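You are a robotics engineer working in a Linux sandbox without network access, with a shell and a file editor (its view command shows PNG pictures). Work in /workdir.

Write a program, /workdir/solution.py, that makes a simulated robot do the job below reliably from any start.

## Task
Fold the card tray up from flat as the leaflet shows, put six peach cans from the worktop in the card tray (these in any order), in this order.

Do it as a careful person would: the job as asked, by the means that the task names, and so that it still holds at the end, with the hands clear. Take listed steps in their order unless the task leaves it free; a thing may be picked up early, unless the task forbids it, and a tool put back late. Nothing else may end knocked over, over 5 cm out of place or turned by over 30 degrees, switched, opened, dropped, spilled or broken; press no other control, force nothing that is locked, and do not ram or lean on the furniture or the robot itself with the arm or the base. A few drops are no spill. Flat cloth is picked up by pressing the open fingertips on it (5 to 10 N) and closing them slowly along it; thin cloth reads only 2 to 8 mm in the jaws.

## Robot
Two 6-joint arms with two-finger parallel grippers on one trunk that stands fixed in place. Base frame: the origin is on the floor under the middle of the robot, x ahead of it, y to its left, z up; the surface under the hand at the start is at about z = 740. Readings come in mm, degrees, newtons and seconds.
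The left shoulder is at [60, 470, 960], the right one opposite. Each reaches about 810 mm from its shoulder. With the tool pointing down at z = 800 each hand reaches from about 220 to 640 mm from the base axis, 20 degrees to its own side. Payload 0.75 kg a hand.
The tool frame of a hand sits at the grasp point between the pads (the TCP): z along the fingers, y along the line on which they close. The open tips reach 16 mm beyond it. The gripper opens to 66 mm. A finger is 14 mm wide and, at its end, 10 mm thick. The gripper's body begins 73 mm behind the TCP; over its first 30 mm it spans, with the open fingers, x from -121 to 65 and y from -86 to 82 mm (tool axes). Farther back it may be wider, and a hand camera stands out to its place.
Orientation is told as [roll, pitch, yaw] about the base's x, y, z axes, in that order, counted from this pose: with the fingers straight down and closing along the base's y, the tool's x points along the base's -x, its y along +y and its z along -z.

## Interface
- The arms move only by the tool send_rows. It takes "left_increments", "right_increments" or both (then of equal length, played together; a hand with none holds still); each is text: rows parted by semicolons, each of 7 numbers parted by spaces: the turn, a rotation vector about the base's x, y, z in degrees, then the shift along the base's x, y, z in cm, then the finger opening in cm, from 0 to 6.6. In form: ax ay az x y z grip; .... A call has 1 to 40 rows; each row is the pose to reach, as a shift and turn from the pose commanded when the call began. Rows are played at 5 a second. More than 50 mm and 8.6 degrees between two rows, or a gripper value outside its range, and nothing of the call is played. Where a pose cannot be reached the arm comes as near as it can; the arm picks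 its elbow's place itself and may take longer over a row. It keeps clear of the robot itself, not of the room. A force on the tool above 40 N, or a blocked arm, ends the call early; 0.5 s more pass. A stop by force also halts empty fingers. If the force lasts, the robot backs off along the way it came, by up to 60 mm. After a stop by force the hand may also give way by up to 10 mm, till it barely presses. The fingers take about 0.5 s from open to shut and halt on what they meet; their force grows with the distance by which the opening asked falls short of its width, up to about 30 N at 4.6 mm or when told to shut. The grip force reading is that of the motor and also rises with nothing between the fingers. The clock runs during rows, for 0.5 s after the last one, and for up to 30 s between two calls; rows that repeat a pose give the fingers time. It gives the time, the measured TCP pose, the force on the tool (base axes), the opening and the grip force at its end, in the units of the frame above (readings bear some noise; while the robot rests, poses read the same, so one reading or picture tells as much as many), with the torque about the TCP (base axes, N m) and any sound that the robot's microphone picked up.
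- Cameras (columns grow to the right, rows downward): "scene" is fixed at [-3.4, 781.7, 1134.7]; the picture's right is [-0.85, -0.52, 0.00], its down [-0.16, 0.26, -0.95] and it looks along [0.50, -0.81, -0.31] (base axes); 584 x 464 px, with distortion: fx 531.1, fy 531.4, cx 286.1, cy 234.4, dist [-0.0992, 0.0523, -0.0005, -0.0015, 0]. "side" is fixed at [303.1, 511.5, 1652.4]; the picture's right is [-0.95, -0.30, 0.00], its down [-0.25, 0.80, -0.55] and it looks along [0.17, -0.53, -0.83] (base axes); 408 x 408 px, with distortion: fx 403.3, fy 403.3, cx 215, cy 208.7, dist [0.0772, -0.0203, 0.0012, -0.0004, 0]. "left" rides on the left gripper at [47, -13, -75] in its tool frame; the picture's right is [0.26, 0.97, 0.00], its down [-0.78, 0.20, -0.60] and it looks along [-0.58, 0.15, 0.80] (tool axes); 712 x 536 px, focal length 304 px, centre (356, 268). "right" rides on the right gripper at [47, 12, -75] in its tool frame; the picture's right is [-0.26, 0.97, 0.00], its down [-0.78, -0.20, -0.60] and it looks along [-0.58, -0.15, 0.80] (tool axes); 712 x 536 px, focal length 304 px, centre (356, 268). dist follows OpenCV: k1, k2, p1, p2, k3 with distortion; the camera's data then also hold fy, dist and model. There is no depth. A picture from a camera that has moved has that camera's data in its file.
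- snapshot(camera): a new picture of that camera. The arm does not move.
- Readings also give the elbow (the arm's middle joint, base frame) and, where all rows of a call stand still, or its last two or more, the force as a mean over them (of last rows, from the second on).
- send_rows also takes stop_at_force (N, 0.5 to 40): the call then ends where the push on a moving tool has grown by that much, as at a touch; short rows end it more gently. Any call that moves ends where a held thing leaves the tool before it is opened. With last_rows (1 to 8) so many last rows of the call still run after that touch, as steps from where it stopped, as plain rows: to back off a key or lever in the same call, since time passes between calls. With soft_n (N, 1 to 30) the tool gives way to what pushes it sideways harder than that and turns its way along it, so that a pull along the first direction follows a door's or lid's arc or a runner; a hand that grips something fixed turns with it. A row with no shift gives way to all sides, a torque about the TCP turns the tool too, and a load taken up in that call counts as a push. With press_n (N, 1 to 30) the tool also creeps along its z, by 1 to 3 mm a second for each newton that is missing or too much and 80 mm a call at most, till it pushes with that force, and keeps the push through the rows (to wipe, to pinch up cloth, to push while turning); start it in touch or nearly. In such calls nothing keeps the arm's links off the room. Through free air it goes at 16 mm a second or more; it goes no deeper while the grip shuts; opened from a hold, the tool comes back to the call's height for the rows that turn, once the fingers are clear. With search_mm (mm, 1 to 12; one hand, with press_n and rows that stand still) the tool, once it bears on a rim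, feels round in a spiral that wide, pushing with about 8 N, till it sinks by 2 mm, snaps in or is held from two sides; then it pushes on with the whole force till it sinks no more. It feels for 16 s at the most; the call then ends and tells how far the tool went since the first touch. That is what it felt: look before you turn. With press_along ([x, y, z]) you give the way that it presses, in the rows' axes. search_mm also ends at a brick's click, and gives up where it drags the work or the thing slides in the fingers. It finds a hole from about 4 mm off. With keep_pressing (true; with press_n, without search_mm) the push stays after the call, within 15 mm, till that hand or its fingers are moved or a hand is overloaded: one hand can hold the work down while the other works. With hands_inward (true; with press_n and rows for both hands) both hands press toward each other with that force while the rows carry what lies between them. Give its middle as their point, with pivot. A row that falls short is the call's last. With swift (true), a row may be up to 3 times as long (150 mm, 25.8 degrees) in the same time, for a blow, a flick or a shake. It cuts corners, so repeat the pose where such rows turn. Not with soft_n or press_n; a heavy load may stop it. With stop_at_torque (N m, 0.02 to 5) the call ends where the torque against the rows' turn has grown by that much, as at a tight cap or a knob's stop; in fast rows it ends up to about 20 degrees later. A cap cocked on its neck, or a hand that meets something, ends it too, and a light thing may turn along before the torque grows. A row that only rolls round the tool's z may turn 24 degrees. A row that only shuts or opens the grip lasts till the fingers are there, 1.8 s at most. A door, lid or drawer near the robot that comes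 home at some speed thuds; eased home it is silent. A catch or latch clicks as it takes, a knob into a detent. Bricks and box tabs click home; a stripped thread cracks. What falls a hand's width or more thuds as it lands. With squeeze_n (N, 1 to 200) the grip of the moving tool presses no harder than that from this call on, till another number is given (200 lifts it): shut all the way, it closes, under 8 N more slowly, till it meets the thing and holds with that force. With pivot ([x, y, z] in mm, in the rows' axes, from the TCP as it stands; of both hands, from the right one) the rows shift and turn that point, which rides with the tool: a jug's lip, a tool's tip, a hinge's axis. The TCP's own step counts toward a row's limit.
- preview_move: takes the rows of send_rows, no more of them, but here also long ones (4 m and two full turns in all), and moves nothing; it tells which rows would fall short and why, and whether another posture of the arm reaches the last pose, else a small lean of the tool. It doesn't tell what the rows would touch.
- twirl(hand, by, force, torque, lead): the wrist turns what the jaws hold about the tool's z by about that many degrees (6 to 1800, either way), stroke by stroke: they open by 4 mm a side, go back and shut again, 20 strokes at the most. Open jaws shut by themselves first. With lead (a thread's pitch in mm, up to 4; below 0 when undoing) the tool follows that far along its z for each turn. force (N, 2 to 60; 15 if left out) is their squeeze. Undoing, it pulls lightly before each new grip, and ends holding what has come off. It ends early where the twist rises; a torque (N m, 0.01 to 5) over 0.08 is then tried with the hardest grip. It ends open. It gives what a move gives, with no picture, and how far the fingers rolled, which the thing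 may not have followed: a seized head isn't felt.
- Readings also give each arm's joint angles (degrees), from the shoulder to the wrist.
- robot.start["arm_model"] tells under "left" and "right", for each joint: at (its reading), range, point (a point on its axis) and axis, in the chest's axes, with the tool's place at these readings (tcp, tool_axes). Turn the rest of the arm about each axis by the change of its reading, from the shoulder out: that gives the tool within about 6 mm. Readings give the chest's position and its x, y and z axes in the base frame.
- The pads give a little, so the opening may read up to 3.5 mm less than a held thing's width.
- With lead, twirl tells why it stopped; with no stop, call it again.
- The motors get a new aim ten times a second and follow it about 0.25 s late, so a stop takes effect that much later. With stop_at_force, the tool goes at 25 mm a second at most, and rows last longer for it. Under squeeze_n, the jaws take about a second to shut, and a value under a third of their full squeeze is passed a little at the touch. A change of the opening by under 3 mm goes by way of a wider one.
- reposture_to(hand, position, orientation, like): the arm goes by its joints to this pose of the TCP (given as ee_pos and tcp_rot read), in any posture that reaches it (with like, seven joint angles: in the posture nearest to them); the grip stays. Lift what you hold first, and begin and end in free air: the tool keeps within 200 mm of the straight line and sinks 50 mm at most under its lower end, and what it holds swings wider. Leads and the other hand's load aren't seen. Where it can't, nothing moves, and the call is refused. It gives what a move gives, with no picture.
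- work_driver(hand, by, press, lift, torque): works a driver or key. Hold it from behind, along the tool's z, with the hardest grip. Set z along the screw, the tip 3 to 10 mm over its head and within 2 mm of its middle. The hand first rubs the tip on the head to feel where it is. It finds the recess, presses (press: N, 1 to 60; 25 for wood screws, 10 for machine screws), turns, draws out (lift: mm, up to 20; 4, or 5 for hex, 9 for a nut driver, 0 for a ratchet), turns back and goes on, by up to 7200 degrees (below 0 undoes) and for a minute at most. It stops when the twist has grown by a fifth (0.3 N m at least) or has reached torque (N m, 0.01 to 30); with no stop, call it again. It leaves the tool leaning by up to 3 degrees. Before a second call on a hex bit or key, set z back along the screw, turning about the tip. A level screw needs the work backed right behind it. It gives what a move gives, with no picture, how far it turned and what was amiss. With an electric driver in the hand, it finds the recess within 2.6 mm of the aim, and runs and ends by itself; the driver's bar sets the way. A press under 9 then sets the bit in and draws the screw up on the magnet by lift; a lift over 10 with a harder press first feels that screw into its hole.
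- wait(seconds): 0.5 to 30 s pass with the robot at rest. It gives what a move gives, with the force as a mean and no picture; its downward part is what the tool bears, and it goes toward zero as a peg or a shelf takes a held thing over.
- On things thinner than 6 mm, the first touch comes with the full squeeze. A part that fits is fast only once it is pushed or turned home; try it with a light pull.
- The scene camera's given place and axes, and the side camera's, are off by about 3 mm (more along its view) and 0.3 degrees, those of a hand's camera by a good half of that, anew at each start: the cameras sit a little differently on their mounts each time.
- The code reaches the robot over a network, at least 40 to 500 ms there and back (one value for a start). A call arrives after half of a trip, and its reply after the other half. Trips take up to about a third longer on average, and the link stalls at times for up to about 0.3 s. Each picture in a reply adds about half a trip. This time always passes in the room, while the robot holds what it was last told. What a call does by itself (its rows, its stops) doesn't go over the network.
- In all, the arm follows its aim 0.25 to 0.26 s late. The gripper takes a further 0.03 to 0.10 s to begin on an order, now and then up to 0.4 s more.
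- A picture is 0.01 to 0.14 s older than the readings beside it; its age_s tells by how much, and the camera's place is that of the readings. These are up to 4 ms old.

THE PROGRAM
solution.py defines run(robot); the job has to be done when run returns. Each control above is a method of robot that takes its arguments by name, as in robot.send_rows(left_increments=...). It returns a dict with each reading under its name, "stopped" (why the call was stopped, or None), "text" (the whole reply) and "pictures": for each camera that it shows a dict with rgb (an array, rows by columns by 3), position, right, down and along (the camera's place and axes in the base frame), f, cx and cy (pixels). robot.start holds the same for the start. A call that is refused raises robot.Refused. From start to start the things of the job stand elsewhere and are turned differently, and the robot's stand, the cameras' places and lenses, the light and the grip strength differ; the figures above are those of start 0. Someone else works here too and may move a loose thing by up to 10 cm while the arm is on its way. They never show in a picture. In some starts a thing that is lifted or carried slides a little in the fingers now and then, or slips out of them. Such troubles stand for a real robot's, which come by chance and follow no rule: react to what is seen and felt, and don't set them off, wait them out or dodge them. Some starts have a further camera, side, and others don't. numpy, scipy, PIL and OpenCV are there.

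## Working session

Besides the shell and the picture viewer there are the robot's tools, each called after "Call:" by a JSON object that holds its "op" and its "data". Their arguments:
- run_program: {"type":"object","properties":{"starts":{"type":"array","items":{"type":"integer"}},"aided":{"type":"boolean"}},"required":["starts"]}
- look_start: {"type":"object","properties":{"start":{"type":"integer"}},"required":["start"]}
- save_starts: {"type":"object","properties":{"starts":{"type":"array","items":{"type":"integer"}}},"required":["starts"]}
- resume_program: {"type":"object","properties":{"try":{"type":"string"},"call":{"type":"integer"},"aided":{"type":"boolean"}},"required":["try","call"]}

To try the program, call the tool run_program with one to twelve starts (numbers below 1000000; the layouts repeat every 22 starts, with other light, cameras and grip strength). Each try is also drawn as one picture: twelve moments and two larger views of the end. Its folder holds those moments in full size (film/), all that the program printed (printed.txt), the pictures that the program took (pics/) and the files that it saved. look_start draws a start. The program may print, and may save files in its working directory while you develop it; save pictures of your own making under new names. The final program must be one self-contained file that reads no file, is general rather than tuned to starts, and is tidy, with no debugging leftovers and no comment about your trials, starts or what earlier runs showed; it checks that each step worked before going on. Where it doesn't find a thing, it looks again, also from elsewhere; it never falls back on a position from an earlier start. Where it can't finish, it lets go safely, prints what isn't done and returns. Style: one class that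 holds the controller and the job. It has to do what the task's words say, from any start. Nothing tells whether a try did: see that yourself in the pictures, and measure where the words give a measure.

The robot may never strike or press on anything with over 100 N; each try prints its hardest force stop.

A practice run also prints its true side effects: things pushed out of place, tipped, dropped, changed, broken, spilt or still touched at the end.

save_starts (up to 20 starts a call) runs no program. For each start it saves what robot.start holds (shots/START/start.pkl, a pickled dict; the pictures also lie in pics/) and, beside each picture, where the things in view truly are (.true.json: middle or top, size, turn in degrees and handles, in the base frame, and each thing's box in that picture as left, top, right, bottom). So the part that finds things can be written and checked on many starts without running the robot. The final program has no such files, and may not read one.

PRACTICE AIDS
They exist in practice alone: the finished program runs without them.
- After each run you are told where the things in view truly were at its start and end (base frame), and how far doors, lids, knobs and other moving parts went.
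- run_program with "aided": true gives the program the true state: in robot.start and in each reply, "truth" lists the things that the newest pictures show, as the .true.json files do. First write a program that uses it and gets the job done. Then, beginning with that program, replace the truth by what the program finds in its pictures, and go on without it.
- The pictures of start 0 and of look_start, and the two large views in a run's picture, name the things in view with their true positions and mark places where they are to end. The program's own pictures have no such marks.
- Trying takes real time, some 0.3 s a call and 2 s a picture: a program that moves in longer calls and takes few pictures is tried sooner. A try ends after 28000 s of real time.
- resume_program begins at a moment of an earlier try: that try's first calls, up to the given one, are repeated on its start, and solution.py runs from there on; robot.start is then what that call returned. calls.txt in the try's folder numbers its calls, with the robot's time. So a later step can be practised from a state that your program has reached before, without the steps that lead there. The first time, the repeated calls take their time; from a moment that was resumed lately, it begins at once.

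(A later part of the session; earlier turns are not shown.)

View /workdir/v/m_scene.png

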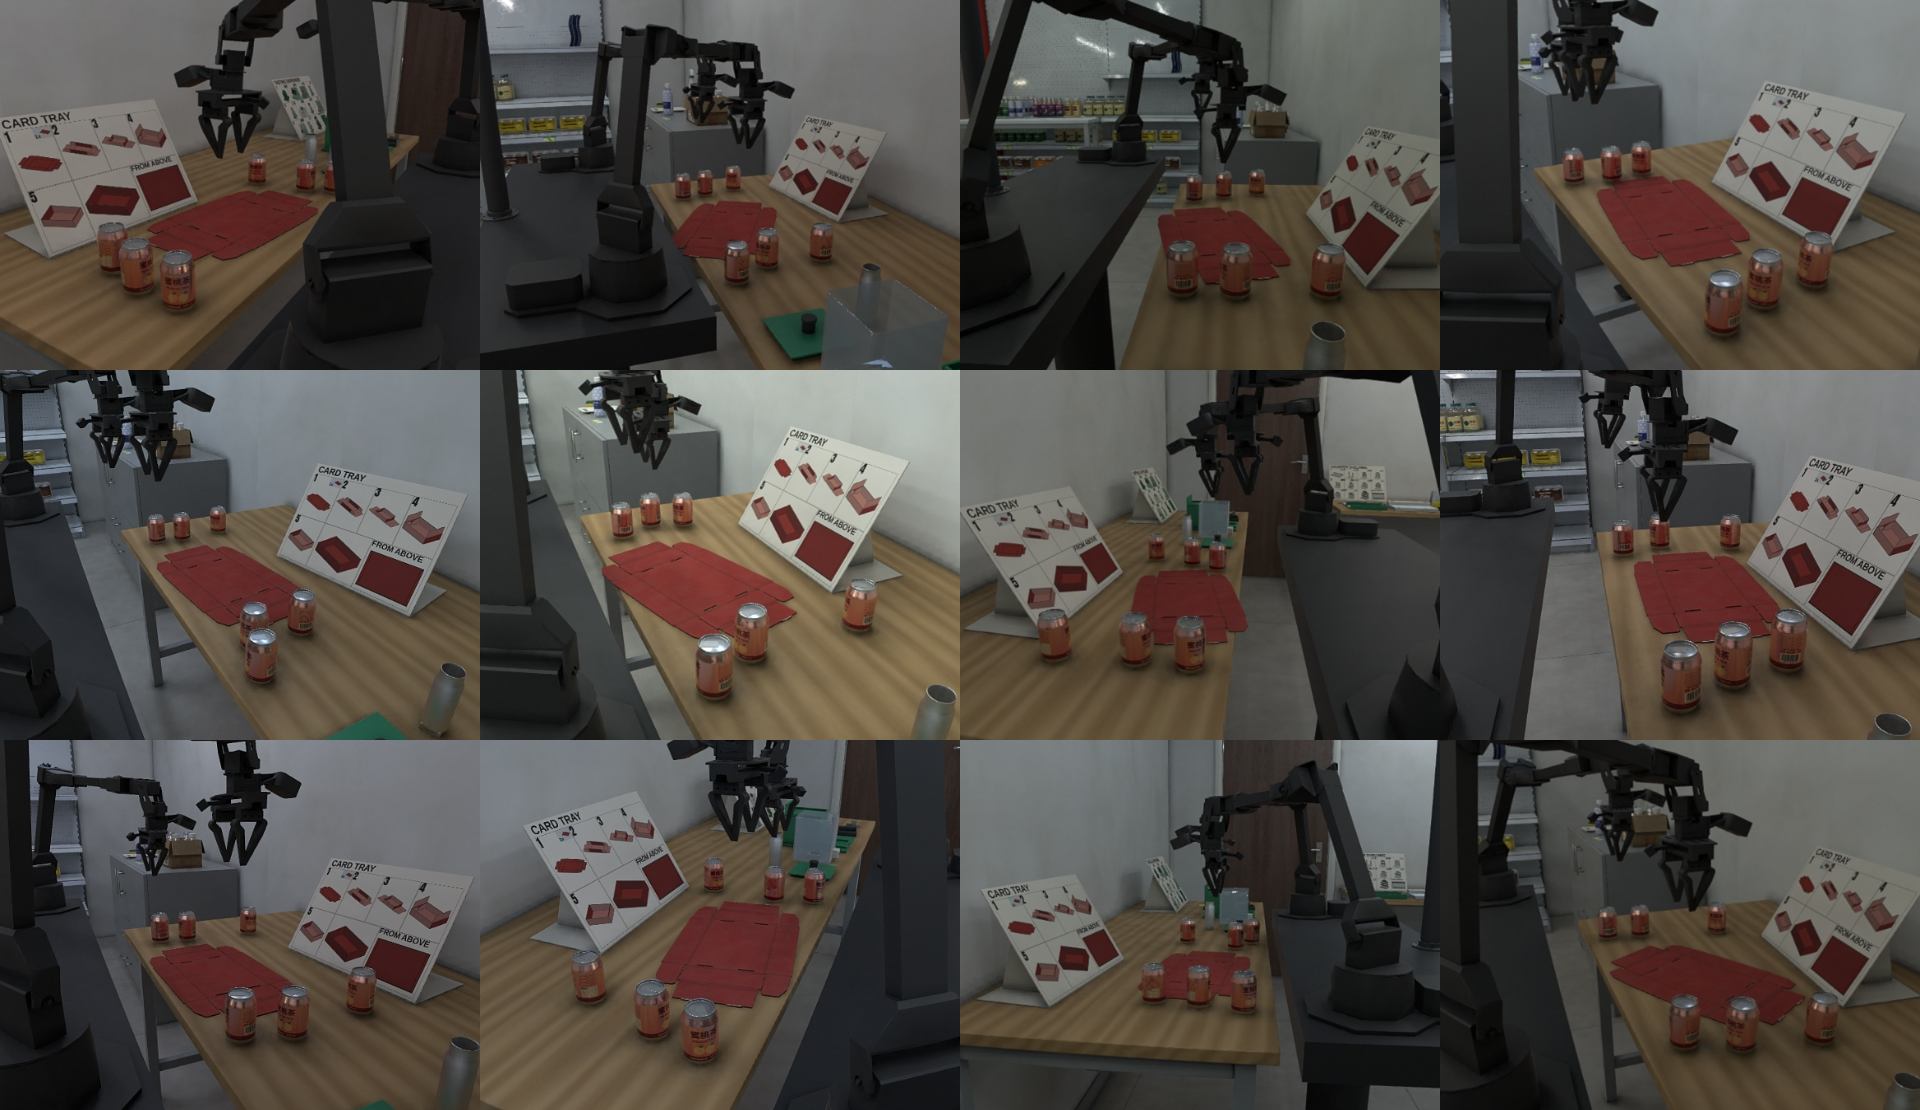

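View /workdir/v/m_left.png

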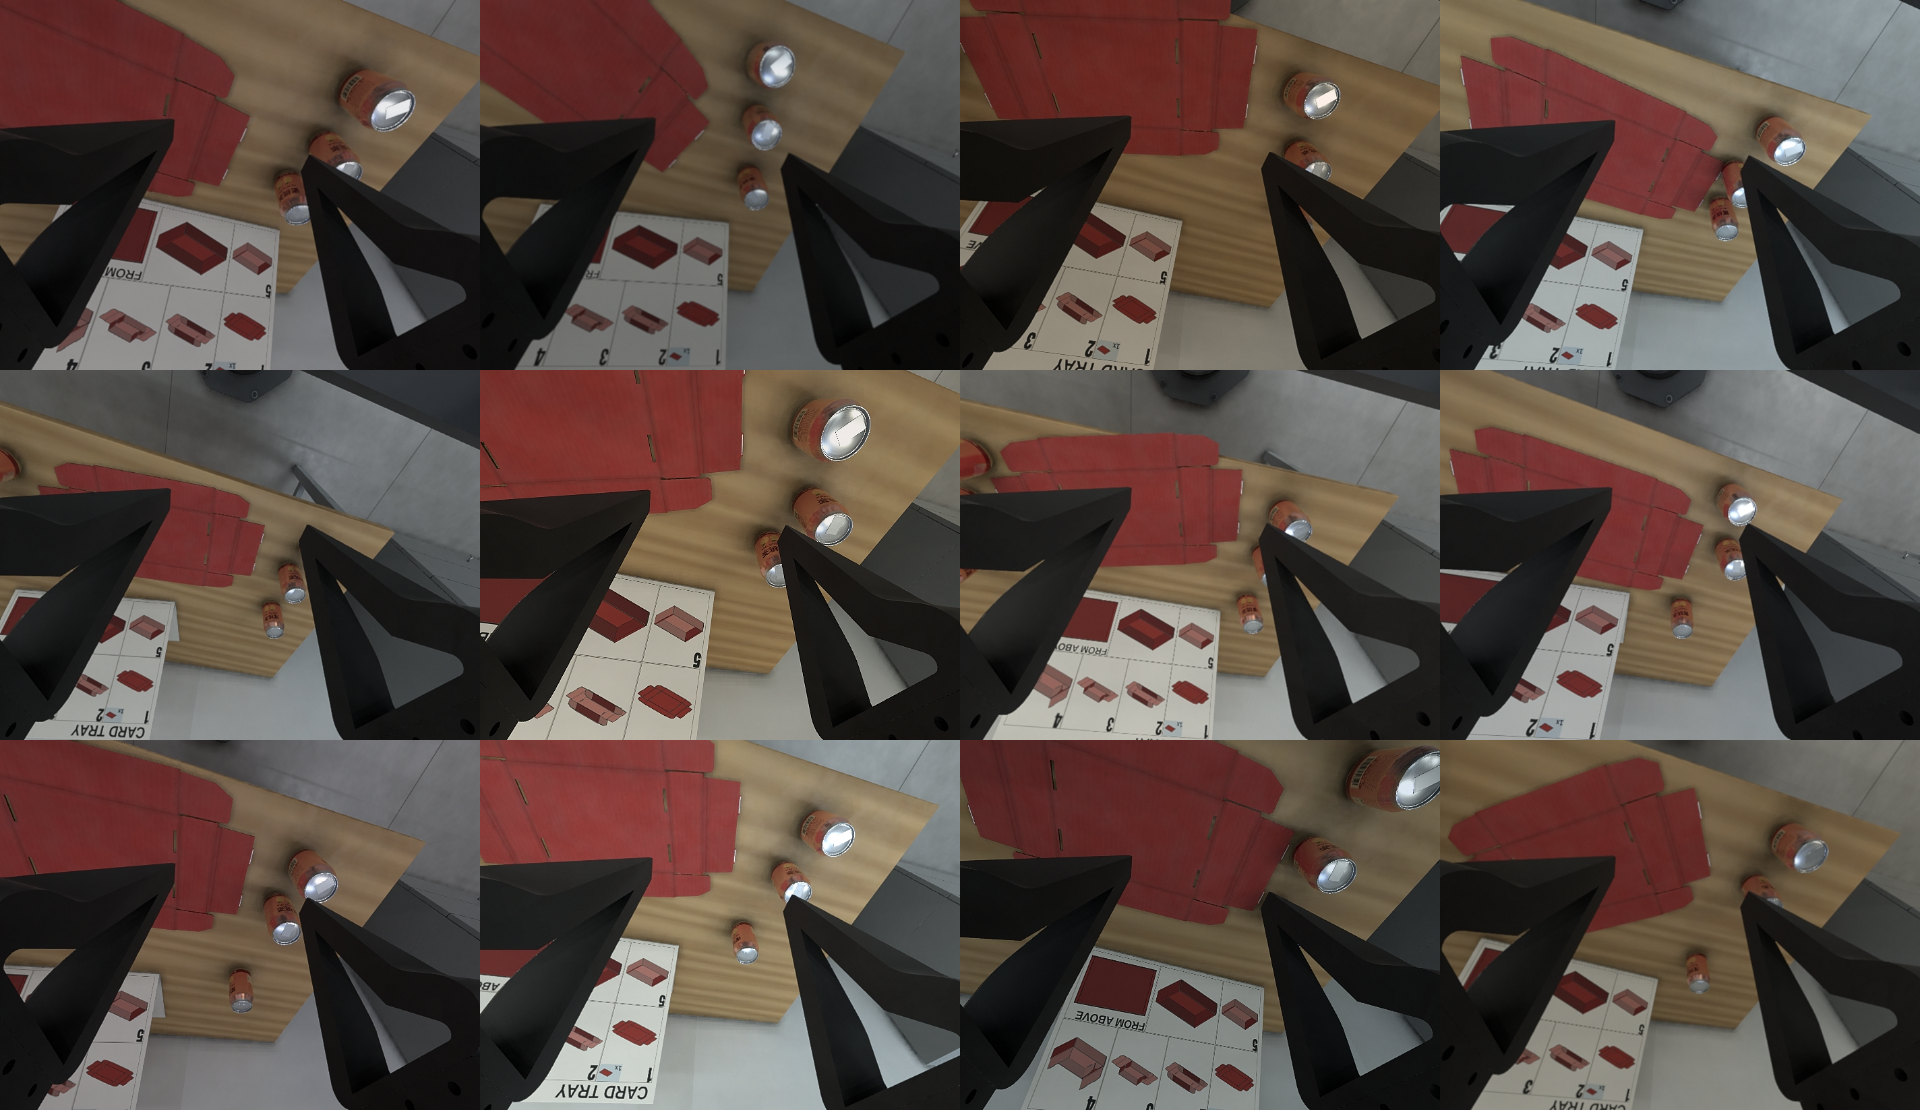

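View /workdir/v/m_right.png

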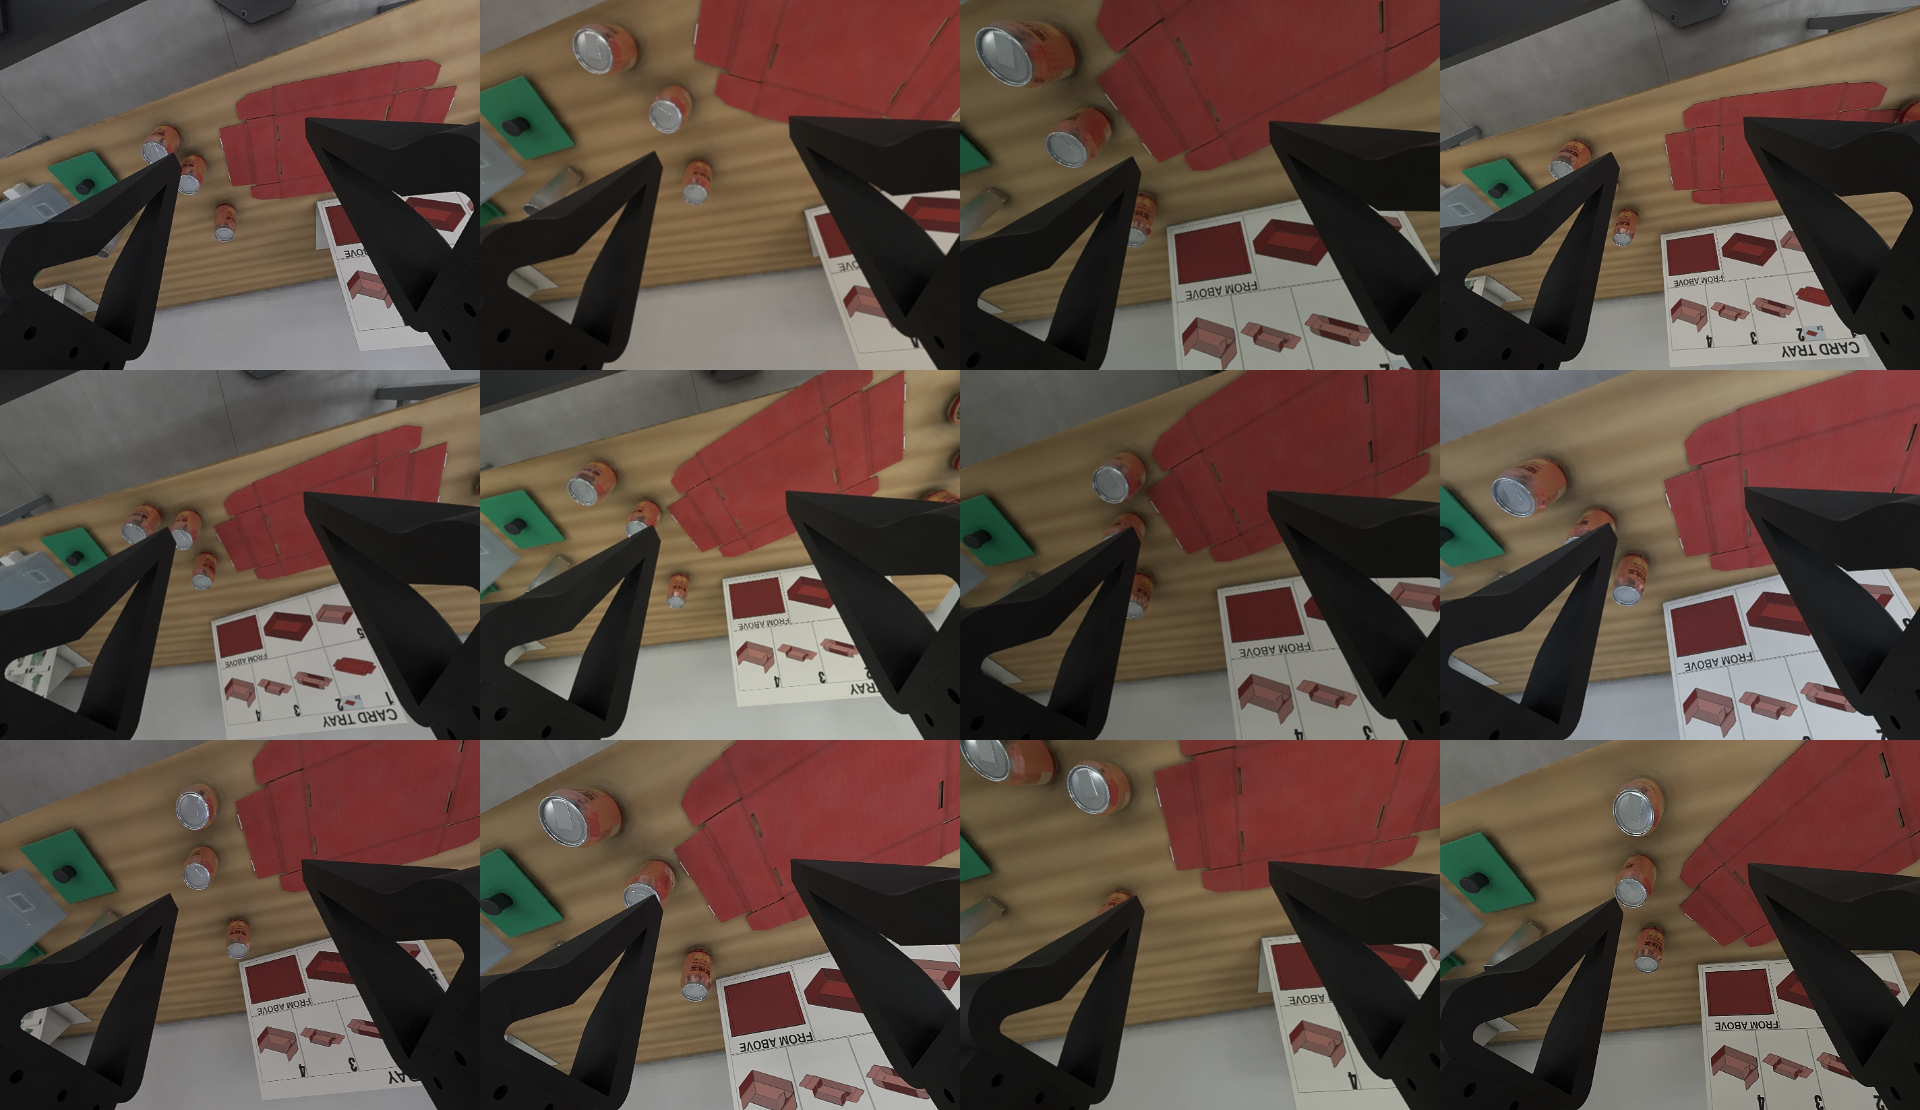

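```bash
cd /workdir; python3 - <<'E'
import cv2,numpy as np,json,glob,pickle
def proj(p,P):
    d=np.asarray(P,float)-p['position']
    x=d@p['right']/(d@p['along']); y=d@p['down']/(d@p['along'])
    if 'dist' in p:
        k1,k2,p1,p2,k3=p['dist']; r2=x*x+y*y; s=1+k1*r2+k2*r2*r2+k3*r2**3
        x,y=x*s+2*p1*x*y+p2*(r2+2*x*x), y*s+p1*(r2+2*y*y)+2*p2*x*y
    return p['f']*x+p['cx'],p.get('fy',p['f'])*y+p['cy']
im=cv2.imread('shots/5/pics/000_scene.png')
a=cv2.resize(im[60:290,300:560],None,fx=4,fy=4,interpolation=cv2.INTER_CUBIC)
im=cv2.imread('shots/9/pics/000_left.png')[::-1,::-1]
b=cv2.resize(im[0:230,400:712],None,fx=4,fy=4,interpolation=cv2.INTER_CUBIC)
cv2.imwrite('v/a.png',np.hstack([a,b])[:, :2000])
for s in [7,19,20]:
    T={}
    for f in glob.glob(f'shots/{s}/pics/*.true.json'):
        for t in json.load(open(f))['things']:
            t.pop('box',0)
            if t['name']!='peach can': T[t['name']]=t
    for k in sorted(T): print(T[k])
    print()
E
```

```text
{'name': 'card tray', 'centre': [496.0, 26.0, 741.0], 'size': [226.0, 153.0, 3.0], 'yaw': -91.0, 'tilt': 0, 'foot_top_z': [740.0, 743.0]}
{'name': 'card tray front wall', 'centre': [393.0, 27.0, 741.0], 'moves': 'turns', 'axis': [0.01, 1.0, 0.0], 'pivot': [420.0, 26.0, 741.0], 'now': 0.0, 'shut_open': [90.0, 0.0]}
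{'name': 'card tray inside', 'top': [500.0, 25.0, 743.0], 'size': [182.0, 126.0], 'yaw': -91.0}
{'name': 'card tray left front ear', 'centre': [396.0, 171.0, 741.0], 'handles': [[400.0, 201.0, 741.0]], 'moves': 'turns', 'axis': [1.0, -0.01, 0.0], 'pivot': [394.0, 137.0, 741.0], 'now': 0.0, 'shut_open': [90.0, 0.0]}
{'name': 'card tray left outer wall', 'centre': [498.0, 166.0, 741.0], 'moves': 'turns', 'axis': [1.0, -0.01, 0.0], 'pivot': [497.0, 139.0, 741.0], 'now': 0.0, 'shut_open': [90.0, 0.0]}
{'name': 'card tray right back ear', 'centre': [597.0, -120.0, 741.0], 'handles': [[592.0, -150.0, 741.0]], 'moves': 'turns', 'axis': [-1.0, 0.01, 0.0], 'pivot': [599.0, -85.0, 741.0], 'now': 0.0, 'shut_open': [90.0, 0.0]}
{'name': 'card tray right front ear', 'centre': [393.0, -118.0, 741.0], 'handles': [[397.0, -148.0, 741.0]], 'moves': 'turns', 'axis': [-1.0, 0.01, 0.0], 'pivot': [391.0, -83.0, 741.0], 'now': 0.0, 'shut_open': [90.0, 0.0]}
{'name': 'card tray right inner wall', 'centre': [494.0, -174.0, 741.0], 'handles': [[494.0, -192.0, 741.0]], 'moves': 'turns', 'axis': [-1.0, 0.01, 0.0], 'pivot': [494.0, -148.0, 741.0], 'now': 0.0, 'shut_open': [90.0, 0.0]}
{'name': 'card tray right outer wall', 'centre': [495.0, -114.0, 741.0], 'moves': 'turns', 'axis': [-1.0, 0.01, 0.0], 'pivot': [495.0, -88.0, 741.0], 'now': 0.0, 'shut_open': [90.0, 0.0]}
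{'name': 'card tray right wall top', 'centre': [494.0, -144.0, 741.0], 'moves': 'turns', 'axis': [-1.0, 0.01, 0.0], 'pivot': [495.0, -141.0, 741.0], 'now': 0.0, 'shut_open': [90.0, 0.0]}

{'name': 'card tray', 'centre': [495.0, -4.0, 741.0], 'size': [226.0, 153.0, 3.0], 'yaw': -89.0, 'tilt': 0, 'foot_top_z': [740.0, 743.0]}
{'name': 'card tray front wall', 'centre': [392.0, -6.0, 741.0], 'moves': 'turns', 'axis': [-0.02, 1.0, 0.0], 'pivot': [419.0, -5.0, 741.0], 'now': 0.0, 'shut_open': [90.0, 0.0]}
{'name': 'card tray inside', 'top': [499.0, -4.0, 743.0], 'size': [182.0, 126.0], 'yaw': -89.0}
{'name': 'card tray left back ear', 'centre': [593.0, 143.0, 741.0], 'handles': [[589.0, 173.0, 741.0]], 'moves': 'turns', 'axis': [1.0, 0.02, 0.0], 'pivot': [596.0, 109.0, 741.0], 'now': 0.0, 'shut_open': [90.0, 0.0]}
{'name': 'card tray left front ear', 'centre': [390.0, 138.0, 741.0], 'handles': [[393.0, 168.0, 741.0]], 'moves': 'turns', 'axis': [1.0, 0.02, 0.0], 'pivot': [389.0, 104.0, 741.0], 'now': 0.0, 'shut_open': [90.0, 0.0]}
{'name': 'card tray left inner wall', 'centre': [490.0, 196.0, 741.0], 'handles': [[490.0, 214.0, 741.0]], 'moves': 'turns', 'axis': [1.0, 0.02, 0.0], 'pivot': [491.0, 169.0, 741.0], 'now': 0.0, 'shut_open': [90.0, 0.0]}
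{'name': 'card tray left outer wall', 'centre': [492.0, 136.0, 741.0], 'moves': 'turns', 'axis': [1.0, 0.02, 0.0], 'pivot': [492.0, 110.0, 741.0], 'now': 0.0, 'shut_open': [90.0, 0.0]}
{'name': 'card tray left wall top', 'centre': [491.0, 166.0, 741.0], 'moves': 'turns', 'axis': [1.0, 0.02, 0.0], 'pivot': [491.0, 163.0, 741.0], 'now': 0.0, 'shut_open': [90.0, 0.0]}
{'name': 'card tray right front ear', 'centre': [397.0, -150.0, 741.0], 'handles': [[402.0, -180.0, 741.0]], 'moves': 'turns', 'axis': [-1.0, -0.02, 0.0], 'pivot': [394.0, -116.0, 741.0], 'now': 0.0, 'shut_open': [90.0, 0.0]}
{'name': 'card tray right outer wall', 'centre': [498.0, -144.0, 741.0], 'moves': 'turns', 'axis': [-1.0, -0.02, 0.0], 'pivot': [498.0, -117.0, 741.0], 'now': 0.0, 'shut_open': [90.0, 0.0]}

{'name': 'card tray', 'centre': [501.0, -2.0, 741.0], 'size': [226.0, 153.0, 3.0], 'yaw': 91.0, 'tilt': 0, 'foot_top_z': [740.0, 743.0]}
{'name': 'card tray back wall', 'centre': [398.0, -4.0, 741.0], 'moves': 'turns', 'axis': [-0.02, 1.0, 0.0], 'pivot': [424.0, -4.0, 741.0], 'now': 0.0, 'shut_open': [90.0, 0.0]}
{'name': 'card tray inside', 'top': [497.0, -2.0, 743.0], 'size': [182.0, 126.0], 'yaw': 91.0}
{'name': 'card tray left back ear', 'centre': [402.0, -149.0, 741.0], 'handles': [[407.0, -179.0, 741.0]], 'moves': 'turns', 'axis': [-1.0, -0.02, 0.0], 'pivot': [400.0, -114.0, 741.0], 'now': 0.0, 'shut_open': [90.0, 0.0]}
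{'name': 'card tray left inner wall', 'centre': [506.0, -201.0, 741.0], 'handles': [[506.0, -219.0, 741.0]], 'moves': 'turns', 'axis': [-1.0, -0.02, 0.0], 'pivot': [505.0, -175.0, 741.0], 'now': 0.0, 'shut_open': [90.0, 0.0]}
{'name': 'card tray left outer wall', 'centre': [504.0, -142.0, 741.0], 'moves': 'turns', 'axis': [-1.0, -0.02, 0.0], 'pivot': [504.0, -115.0, 741.0], 'now': 0.0, 'shut_open': [90.0, 0.0]}
{'name': 'card tray left wall top', 'centre': [505.0, -172.0, 741.0], 'moves': 'turns', 'axis': [-1.0, -0.02, 0.0], 'pivot': [505.0, -168.0, 741.0], 'now': 0.0, 'shut_open': [90.0, 0.0]}
{'name': 'card tray right back ear', 'centre': [395.0, 140.0, 741.0], 'handles': [[399.0, 170.0, 741.0]], 'moves': 'turns', 'axis': [1.0, 0.02, 0.0], 'pivot': [394.0, 105.0, 741.0], 'now': 0.0, 'shut_open': [90.0, 0.0]}
{'name': 'card tray right outer wall', 'centre': [497.0, 138.0, 741.0], 'moves': 'turns', 'axis': [1.0, 0.02, 0.0], 'pivot': [498.0, 111.0, 741.0], 'now': 0.0, 'shut_open': [90.0, 0.0]}
{'name': 'card tray right wall top', 'centre': [496.0, 168.0, 741.0], 'moves': 'turns', 'axis': [1.0, 0.02, 0.0], 'pivot': [497.0, 164.0, 741.0], 'now': 0.0, 'shut_open': [90.0, 0.0]}
```

View /workdir/v/a.png

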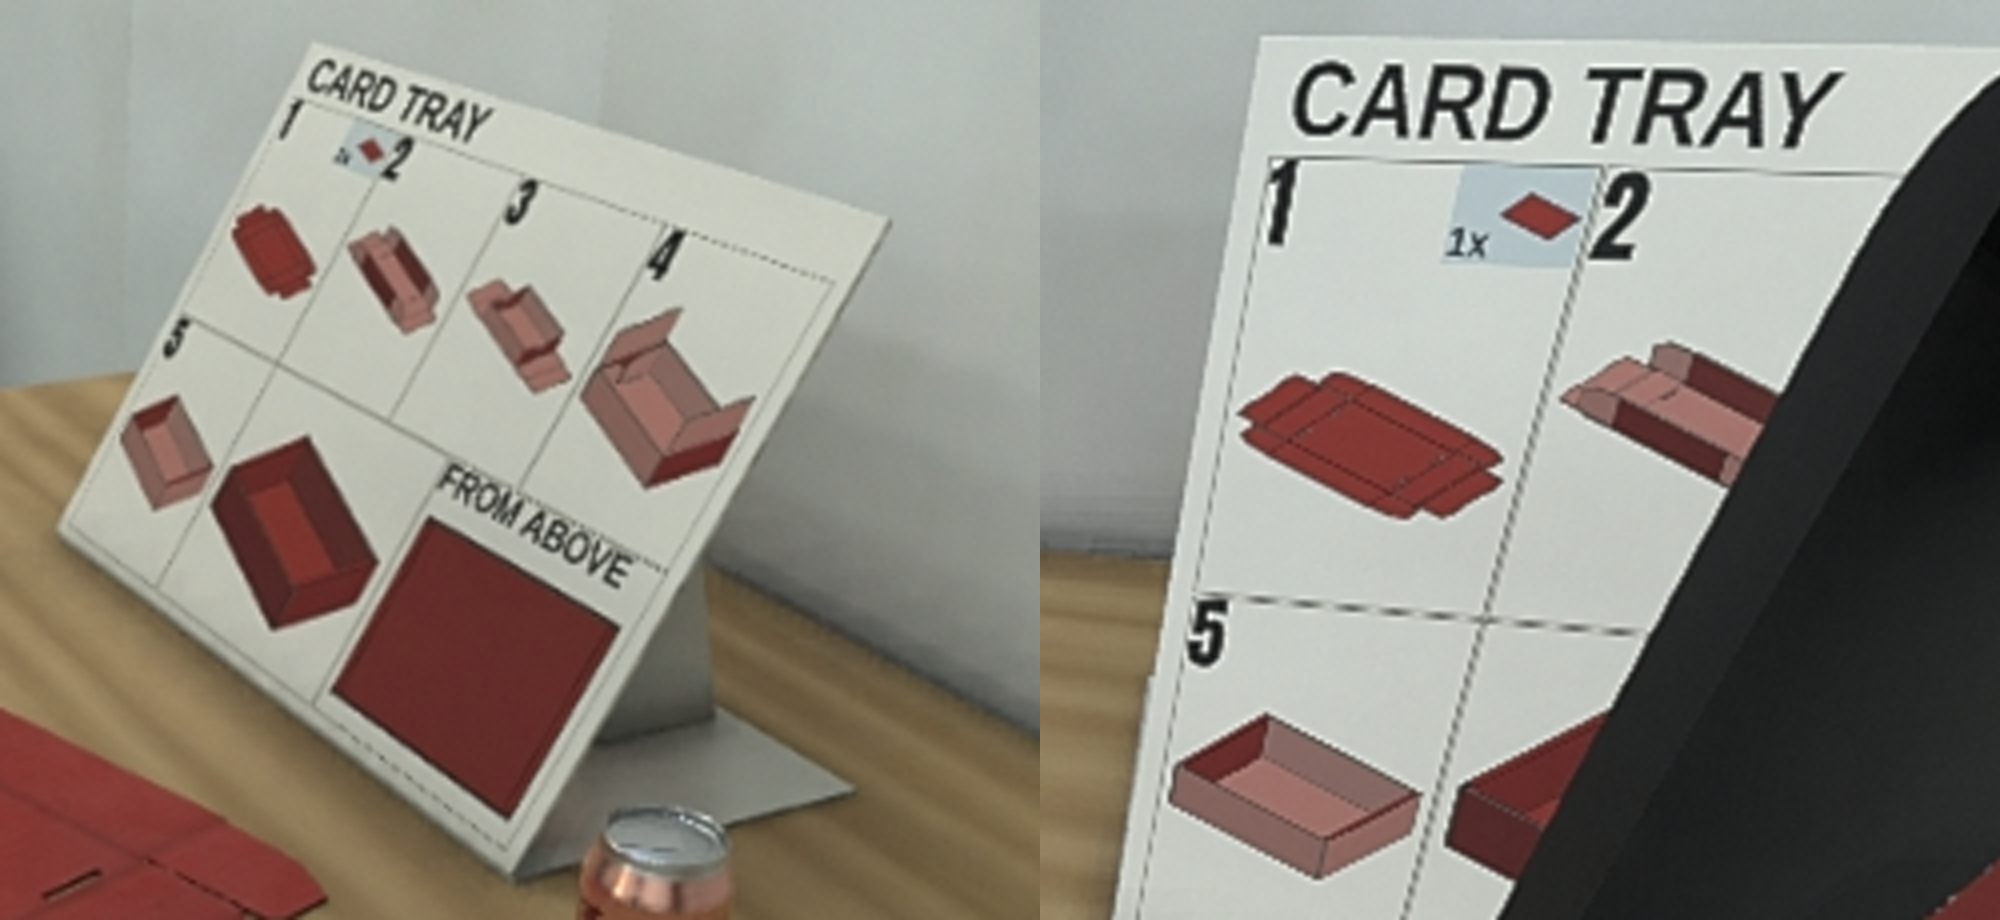

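```bash
cd /workdir; pip list 2>/dev/null | head -40; cat > solution.py <<'E'
import numpy as np, pickle, time, os
from scipy.spatial.transform import Rotation as Rot
def rows(n,rv,d,g):
    return ';'.join(' '.join('%.3f'%x for x in [*(np.array(rv)*k/n),*(np.array(d)*k/n/10),g/10]) for k in range(1,n+1))
def run(robot):
    print(os.getcwd(), [k for k in dir(robot) if not k.startswith('_')])
    print(robot.start.keys())
    r=robot.send_rows(left_increments=rows(5,[0,0,0],[0,0,100],66),right_increments=rows(5,[0,0,0],[0,-100,0],66))
    print(r['text'], list(r['pictures'].keys()), r.keys())
    print(r.get('truth'))
    r=robot.send_rows(left_increments=rows(8,[0,30,0],[0,-150,0],0))
    print(r['text'], list(r['pictures'].keys()))
    r=robot.snapshot(camera='left'); print(r['text'],r.keys())
    r=robot.wait(seconds=1); print(r['text'])
    r=robot.preview_move(left_increments=rows(8,[0,0,0],[0,-300,0],0)); print(r)
    r=robot.preview_move(left_increments=rows(8,[0,0,0],[500,0,0],0)); print(r)
    r=robot.send_rows(left_increments=rows(4,[0,0,0],[0,0,-60],66),stop_at_force=10)
    print(r['text'], list(r['pictures'].keys()))
    r=robot.snapshot(camera='left')
    r=robot.snapshot(camera='scene')
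    r=robot.snapshot(camera='right')
E
```

```text
(no output)
```

Call:
{"op": "run_program", "data": {"starts": [0], "aided": true}}

```text
start 0: the program ran to its end; ended at 7 s after 10 calls; force stops 0; side effects: none; picture: runs/003_start0/film.png
truly, at the start (base frame, mm): card tray middle [486.0, -35.0, 741.0], turned -98.0 degrees; peach can middle [584.0, -306.0, 785.0], turned -161.0 degrees; card tray inside top [490.0, -36.0, 743.0], turned -98.0 degrees; peach can middle [546.0, 298.0, 785.0], turned -38.0 degrees; peach can middle [375.0, 328.0, 785.0], turned -143.0 degrees; peach can middle [364.0, -350.0, 785.0], turned -95.0 degrees; peach can middle [437.0, -324.0, 785.0], turned -88.0 degrees; peach can middle [462.0, 326.0, 785.0], turned -83.0 degrees; card tray left front ear middle [406.0, 122.0, 741.0], turned to 0.0 degrees (shut 90.0, open 0.0); card tray left wall top middle [510.0, 133.0, 741.0], turned to 0.0 degrees (shut 90.0, open 0.0); card tray left inner wall middle [514.0, 162.0, 741.0], turned to 0.0 degrees (shut 90.0, open 0.0); card tray left outer wall middle [506.0, 104.0, 741.0], turned to 0.0 degrees (shut 90.0, open 0.0); card tray front wall middle [384.0, -20.0, 741.0], turned to 0.0 degrees (shut 90.0, open 0.0); card tray left back ear middle [607.0, 93.0, 741.0], turned to 0.0 degrees (shut 90.0, open 0.0); card tray right front ear middle [365.0, -163.0, 741.0], turned to 0.0 degrees (shut 90.0, open 0.0); card tray back wall middle [588.0, -50.0, 741.0], turned to 0.0 degrees (shut 90.0, open 0.0)
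truly, at the end (base frame, mm): card tray middle [486.0, -35.0, 741.0], turned -98.0 degrees; peach can middle [584.0, -306.0, 785.0], turned -161.0 degrees; card tray inside top [490.0, -36.0, 743.0], turned -98.0 degrees; peach can middle [546.0, 298.0, 785.0], turned -38.0 degrees; peach can middle [375.0, 328.0, 785.0], turned -143.0 degrees; peach can middle [364.0, -350.0, 785.0], turned -95.0 degrees; peach can middle [437.0, -324.0, 785.0], turned -88.0 degrees; peach can middle [462.0, 326.0, 785.0], turned -83.0 degrees; card tray left front ear middle [406.0, 122.0, 741.0], turned to 0.0 degrees (shut 90.0, open 0.0); card tray front wall middle [384.0, -20.0, 741.0], turned to 0.0 degrees (shut 90.0, open 0.0); card tray left outer wall middle [506.0, 104.0, 741.0], turned to 0.0 degrees (shut 90.0, open 0.0); card tray left wall top middle [510.0, 133.0, 741.0], turned to 0.0 degrees (shut 90.0, open 0.0); card tray left inner wall middle [514.0, 162.0, 741.0], turned to 0.0 degrees (shut 90.0, open 0.0); card tray right front ear middle [365.0, -163.0, 741.0], turned to 0.0 degrees (shut 90.0, open 0.0); card tray right inner wall middle [458.0, -232.0, 741.0], turned to 0.0 degrees (shut 90.0, open 0.0); card tray right wall top middle [462.0, -203.0, 741.0], turned to 0.0 degrees (shut 90.0, open 0.0)
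truly, parts that move: card tray left front ear turns from 90 (shut) to 0 (open) degrees: 0 at the start, 0 to 0 on the way, 0 at the end; card tray left wall top turns from 90 (shut) to 0 (open) degrees: 0 at the start, 0 to 0 on the way, 0 at the end; card tray left inner wall turns from 90 (shut) to 0 (open) degrees: 0 at the start, 0 to 0 on the way, 0 at the end; card tray left outer wall turns from 90 (shut) to 0 (open) degrees: 0 at the start, 0 to 0 on the way, 0 at the end; card tray front wall turns from 90 (shut) to 0 (open) degrees: 0 at the start, 0 to 0 on the way, 0 at the end; card tray left back ear turns from 90 (shut) to 0 (open) degrees: 0 at the start, 0 to 0 on the way, 0 at the end; card tray right front ear turns from 90 (shut) to 0 (open) degrees: 0 at the start, 0 to 0 on the way, 0 at the end; card tray back wall turns from 90 (shut) to 0 (open) degrees: 0 at the start, 0 to 0 on the way, 0 at the end
122.0, 741.0], 'handles': [[414.0, 152.0, 741.0]], 'moves': 'turns', 'axis': [0.99, -0.14, 0.0], 'pivot': [399.0, 89.0, 741.0], 'now': 0.0, 'shut_open': [90.0, 0.0]}, {'name': 'card tray front wall', 'centre': [384.0, -20.0, 741.0], 'moves': 'turns', 'axis': [0.14, 0.99, 0.0], 'pivot': [410.0, -24.0, 741.0], 'now': 0.0, 'shut_open': [90.0, 0.0]}, {'name': 'card tray left outer wall', 'centre': [506.0, 104.0, 741.0], 'moves': 'turns', 'axis': [0.99, -0.14, 0.0], 'pivot': [502.0, 77.0, 741.0], 'now': 0.0, 'shut_open': [90.0, 0.0]}, {'name': 'card tray left wall top', 'centre': [510.0, 133.0, 741.0], 'moves': 'turns', 'axis': [0.99, -0.14, 0.0], 'pivot': [510.0, 130.0, 741.0], 'now': 0.0, 'shut_open': [90.0, 0.0]}, {'name': 'card tray right front ear', 'centre': [365.0, -163.0, 741.0], 'handles': [[364.0, -194.0, 741.0]], 'moves': 'turns', 'axis': [-0.99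, 0.14, 0.0], 'pivot': [368.0, -129.0, 741.0], 'now': 0.0, 'shut_open': [90.0, 0.0]}, {'name': 'card tray left inner wall', 'centre': [514.0, 162.0, 741.0], 'handles': [[517.0, 180.0, 741.0]], 'moves': 'turns', 'axis': [0.99, -0.14, 0.0], 'pivot': [511.0, 136.0, 741.0], 'now': 0.0, 'shut_open': [90.0, 0.0]}, {'name': 'card tray right inner wall', 'centre': [458.0, -232.0, 741.0], 'handles': [[455.0, -250.0, 741.0]], 'moves': 'turns', 'axis': [-0.99, 0.14, 0.0], 'pivot': [461.0, -206.0, 741.0], 'now': 0.0, 'shut_open': [90.0, 0.0]}, {'name': 'card tray right wall top', 'centre': [462.0, -203.0, 741.0], 'moves': 'turns', 'axis': [-0.99, 0.14, 0.0], 'pivot': [462.0, -200.0, 741.0], 'now': 0.0, 'shut_open': [90.0, 0.0]}], 'pictures': {}}
time: 6.3
left_ee_pos: [389.0, 98.1, 1051.6]
left_tcp_rot: [1.0, 12.2, 0.4]
left_wrist_force: [-7.6, 8.6, -5.3]
left_moment: [-0.15, -0.14, 0.02]
left_grip_width: 65.9
left_grip_force: 0.2
left_joint angles: [45.3, 42.8, 0.0, 26.3, 9.3, 120.0, 49.5]
left_elbow: [237.4, 292.7, 1139.8]
right_ee_pos: [307.2, -279.1, 1068.2]
right_tcp_rot: [-0.7, 0.9, -0.1]
right_wrist_force: [1.3, 1.3, 1.2]
right_moment: [-0.02, 0.07, 0.01]
right_grip_width: 65.8
right_grip_force: 0.0
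right_joint angles: [37.7, -8.1, 0.0, 97.6, 0.0, 91.7, 37.7]
right_elbow: [70.4, -457.3, 1267.1]
left joints allow a turn about the tool's z of: [220.0, -120.0]
chest position: [0.2, 0.1, 960.2]
chest axes: [[1.0, 0.0, 0.0], [0.0, 1.0, 0.0], [0.0, 0.0, 1.0]]
stopped in row 2 (left hand): the force on the tool changed by as much as was asked; the commanded pose now lies on the row's line, as far along as the tool got []
```

```bash
cd /workdir; ls -R runs | head -50; cat runs/003_start0/calls.txt | cut -c1-300; cut -c1-420 runs/003_start0/printed.txt | head -120
```

```text
runs:
003_start0

runs/003_start0:
calls.txt
film
film.png
pics
printed.txt
solution.py

runs/003_start0/film:
00_0s.png
01_0s.png
02_6s.png
03_6s.png
04_6s.png
05_6s.png
06_6s.png
07_6s.png
08_6s.png
09_6s.png
10_7s.png
11_7s.png

runs/003_start0/pics:
000_left.json
000_left.png
000_right.json
000_right.png
000_scene.json
000_scene.png
000_side.json
000_side.png
003_left.json
003_left.png
009_left.json
009_left.png
010_scene.json
010_scene.png
011_right.json
011_right.png
1 1.7 s send_rows
2 3.1 s send_rows
3 3.2 s snapshot
4 4.8 s wait
5 4.9 s preview_move
6 4.9 s preview_move
7 6.3 s send_rows
8 6.4 s snapshot
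9 6.5 s snapshot
10 6.6 s snapshot
/workdir/runs/003_start0 ['Refused', 'start']
dict_keys(['stopped', 'text', 'time', 'left_ee_pos', 'left_tcp_rot', 'left_wrist_force', 'left_moment', 'left_grip_width', 'left_grip_force', 'left_joint angles', 'left_elbow', 'right_ee_pos', 'right_tcp_rot', 'right_wrist_force', 'right_moment', 'right_grip_width', 'right_grip_force', 'right_joint angles', 'right_elbow', 'chest position', 'chest axes', 'truth', 'pictures', 'arm_model'])
time: 1.7
left_ee_pos: [387.7, 156.1, 1071.2]
left_tcp_rot: [0.4, 0.4, 0.0]
left_wrist_force: [-5.7, 5.9, -4.1]
left_moment: [-0.14, -0.12, -0.03]
left_grip_width: 65.7
left_grip_force: 0.1
left_joint angles: [43.7, 20.3, 0.0, 60.0, 0.0, 100.3, 43.7]
left_elbow: [176.2, 357.9, 1220.9]
right_ee_pos: [307.5, -278.1, 1068.5]
right_tcp_rot: [-0.7, 0.9, 0.0]
right_wrist_force: [4.6, 3.1, 3.3]
right_moment: [-0.1, 0.08, -0.04]
right_grip_width: 65.8
right_grip_force: 0.0
right_joint angles: [37.8, -8.0, 0.0, 97.4, 0.0, 91.7, 37.7]
right_elbow: [72.1, -457.8, 1266.0]
left joints allow a turn about the tool's z of: [210.0, -130.0]
right joints allow a turn about the tool's z of: [130.0, -210.0]
chest position: [0.2, 0.1, 960.2]
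chest axes: [[1.0, 0.0, 0.0], [0.0, 1.0, 0.0], [0.0, 0.0, 1.0]] [] dict_keys(['stopped', 'text', 'time', 'left_ee_pos', 'left_tcp_rot', 'left_wrist_force', 'left_moment', 'left_grip_width', 'left_grip_force', 'left_joint angles', 'left_elbow', 'right_ee_pos', 'right_tcp_rot', 'right_wrist_force', 'right_moment', 'right_grip_width', 'right_grip_force', 'right_joint angles', 'right_elbow', "left joints allow a turn abo
[{'name': 'card tray', 'centre': [486.0, -35.0, 741.0], 'size': [226.0, 153.0, 3.0], 'yaw': -98.0, 'tilt': 0, 'foot_top_z': [740.0, 743.0]}, {'name': 'peach can', 'centre': [584.0, -306.0, 785.0], 'size': [53.0, 53.0, 90.0], 'yaw': -161.0, 'tilt': 0, 'foot_top_z': [740.0, 830.0]}, {'name': 'card tray inside', 'top': [490.0, -36.0, 743.0], 'size': [182.0, 126.0], 'yaw': -98.0}, {'name': 'peach can', 'centre': [546.0, 
time: 3.1
left_ee_pos: [388.5, 100.5, 1070.8]
left_tcp_rot: [0.3, 11.2, 0.3]
left_wrist_force: [-1.9, 1.8, 0.2]
left_moment: [0.09, 0.04, -0.01]
left_grip_width: 0.0
left_grip_force: 23.2
left_joint angles: [45.3, 45.9, 0.0, 16.2, 9.6, 125.7, 50.5]
left_elbow: [243.2, 289.0, 1127.3]
left hand out of reach, approached as far as the arm can: row 4 (row 4: joint 5 at its end (1 is at the shoulder); short by 20.0 mm and 4.0 degrees)
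right_ee_pos: [307.3, -278.4, 1068.3]
right_tcp_rot: [-0.7, 0.9, -0.1]
right_wrist_force: [4.5, 4.6, 2.1]
right_moment: [-0.08, 0.07, 0.0]
right_grip_width: 65.8
right_grip_force: 0.0
right_joint angles: [37.7, -8.0, 0.0, 97.5, 0.0, 91.7, 37.7]
right_elbow: [75.1, -462.1, 1266.8]
left joints allow a turn about the tool's z of: [220.0, -120.0]
chest position: [0.2, 0.1, 960.2]
chest axes: [[1.0, 0.0, 0.0], [0.0, 1.0, 0.0], [0.0, 0.0, 1.0]] []
taken dict_keys(['stopped', 'text', 'taken', 'truth', 'pictures'])
time: 4.8
left_ee_pos: [388.6, 100.0, 1070.3]
left_tcp_rot: [0.3, 11.2, 0.2]
left_wrist_force: [1.1, -2.0, 1.8]
left_mean force: [1.68, -1.48, 2.06]
left_moment: [0.15, 0.1, -0.03]
left_grip_width: 0.0
left_grip_force: 23.3
left_joint angles: [45.3, 45.9, 0.0, 16.3, 9.6, 125.6, 50.5]
left_elbow: [243.2, 289.0, 1127.3]
right_ee_pos: [307.2, -278.6, 1068.1]
right_tcp_rot: [-0.7, 0.9, -0.1]
right_wrist_force: [4.1, 2.0, 1.6]
right_mean force: [4.0, 3.45, 2.02]
right_moment: [-0.07, 0.03, 0.01]
right_grip_width: 65.8
right_grip_force: 0.0
right_joint angles: [37.7, -8.1, 0.0, 97.6, 0.0, 91.7, 37.7]
right_elbow: [70.4, -457.3, 1267.1]
chest position: [0.2, 0.1, 960.2]
chest axes: [[1.0, 0.0, 0.0], [0.0, 1.0, 0.0], [0.0, 0.0, 1.0]]
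{'stopped': None, 'text': 'left hand would fall short: row 1, 2, 3, 4, 5, 6, 7, 8 (row 1: joint 5 at its end (1 is at the shoulder); short by 36.0 mm and 0.0 degrees; no clear posture reaches the last pose from here)', 'left hand would fall short': 'row 1, 2, 3, 4, 5, 6, 7, 8 (row 1: joint 5 at its end (1 is at the shoulder); short by 36.0 mm and 0.0 degrees; no clear posture reaches the last pose from here)', 'truth
{'stopped': None, 'text': 'left hand would fall short: row 1, 2, 3, 4, 5, 6, 7, 8 (row 1: joint 5 at its end (1 is at the shoulder); short by 61.0 mm and 0.0 degrees; no clear posture reaches the last pose from here)', 'left hand would fall short': 'row 1, 2, 3, 4, 5, 6, 7, 8 (row 1: joint 5 at its end (1 is at the shoulder); short by 61.0 mm and 0.0 degrees; no clear posture reaches the last pose from here)', 'truth
time: 6.3
left_ee_pos: [389.0, 98.1, 1051.6]
left_tcp_rot: [1.0, 12.2, 0.4]
left_wrist_force: [-7.6, 8.6, -5.3]
left_moment: [-0.15, -0.14, 0.02]
left_grip_width: 65.9
left_grip_force: 0.2
left_joint angles: [45.3, 42.8, 0.0, 26.3, 9.3, 120.0, 49.5]
left_elbow: [237.4, 292.7, 1139.8]
right_ee_pos: [307.2, -279.1, 1068.2]
right_tcp_rot: [-0.7, 0.9, -0.1]
right_wrist_force: [1.3, 1.3, 1.2]
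right_moment: [-0.02, 0.07, 0.01]
right_grip_width: 65.8
right_grip_force: 0.0
right_joint angles: [37.7, -8.1, 0.0, 97.6, 0.0, 91.7, 37.7]
right_elbow: [70.4, -457.3, 1267.1]
left joints allow a turn about the tool's z of: [220.0, -120.0]
chest position: [0.2, 0.1, 960.2]
chest axes: [[1.0, 0.0, 0.0], [0.0, 1.0, 0.0], [0.0, 0.0, 1.0]]
stopped in row 2 (left hand): the force on the tool changed by as much as was asked; the commanded pose now lies on the row's line, as far along as the tool got []
```

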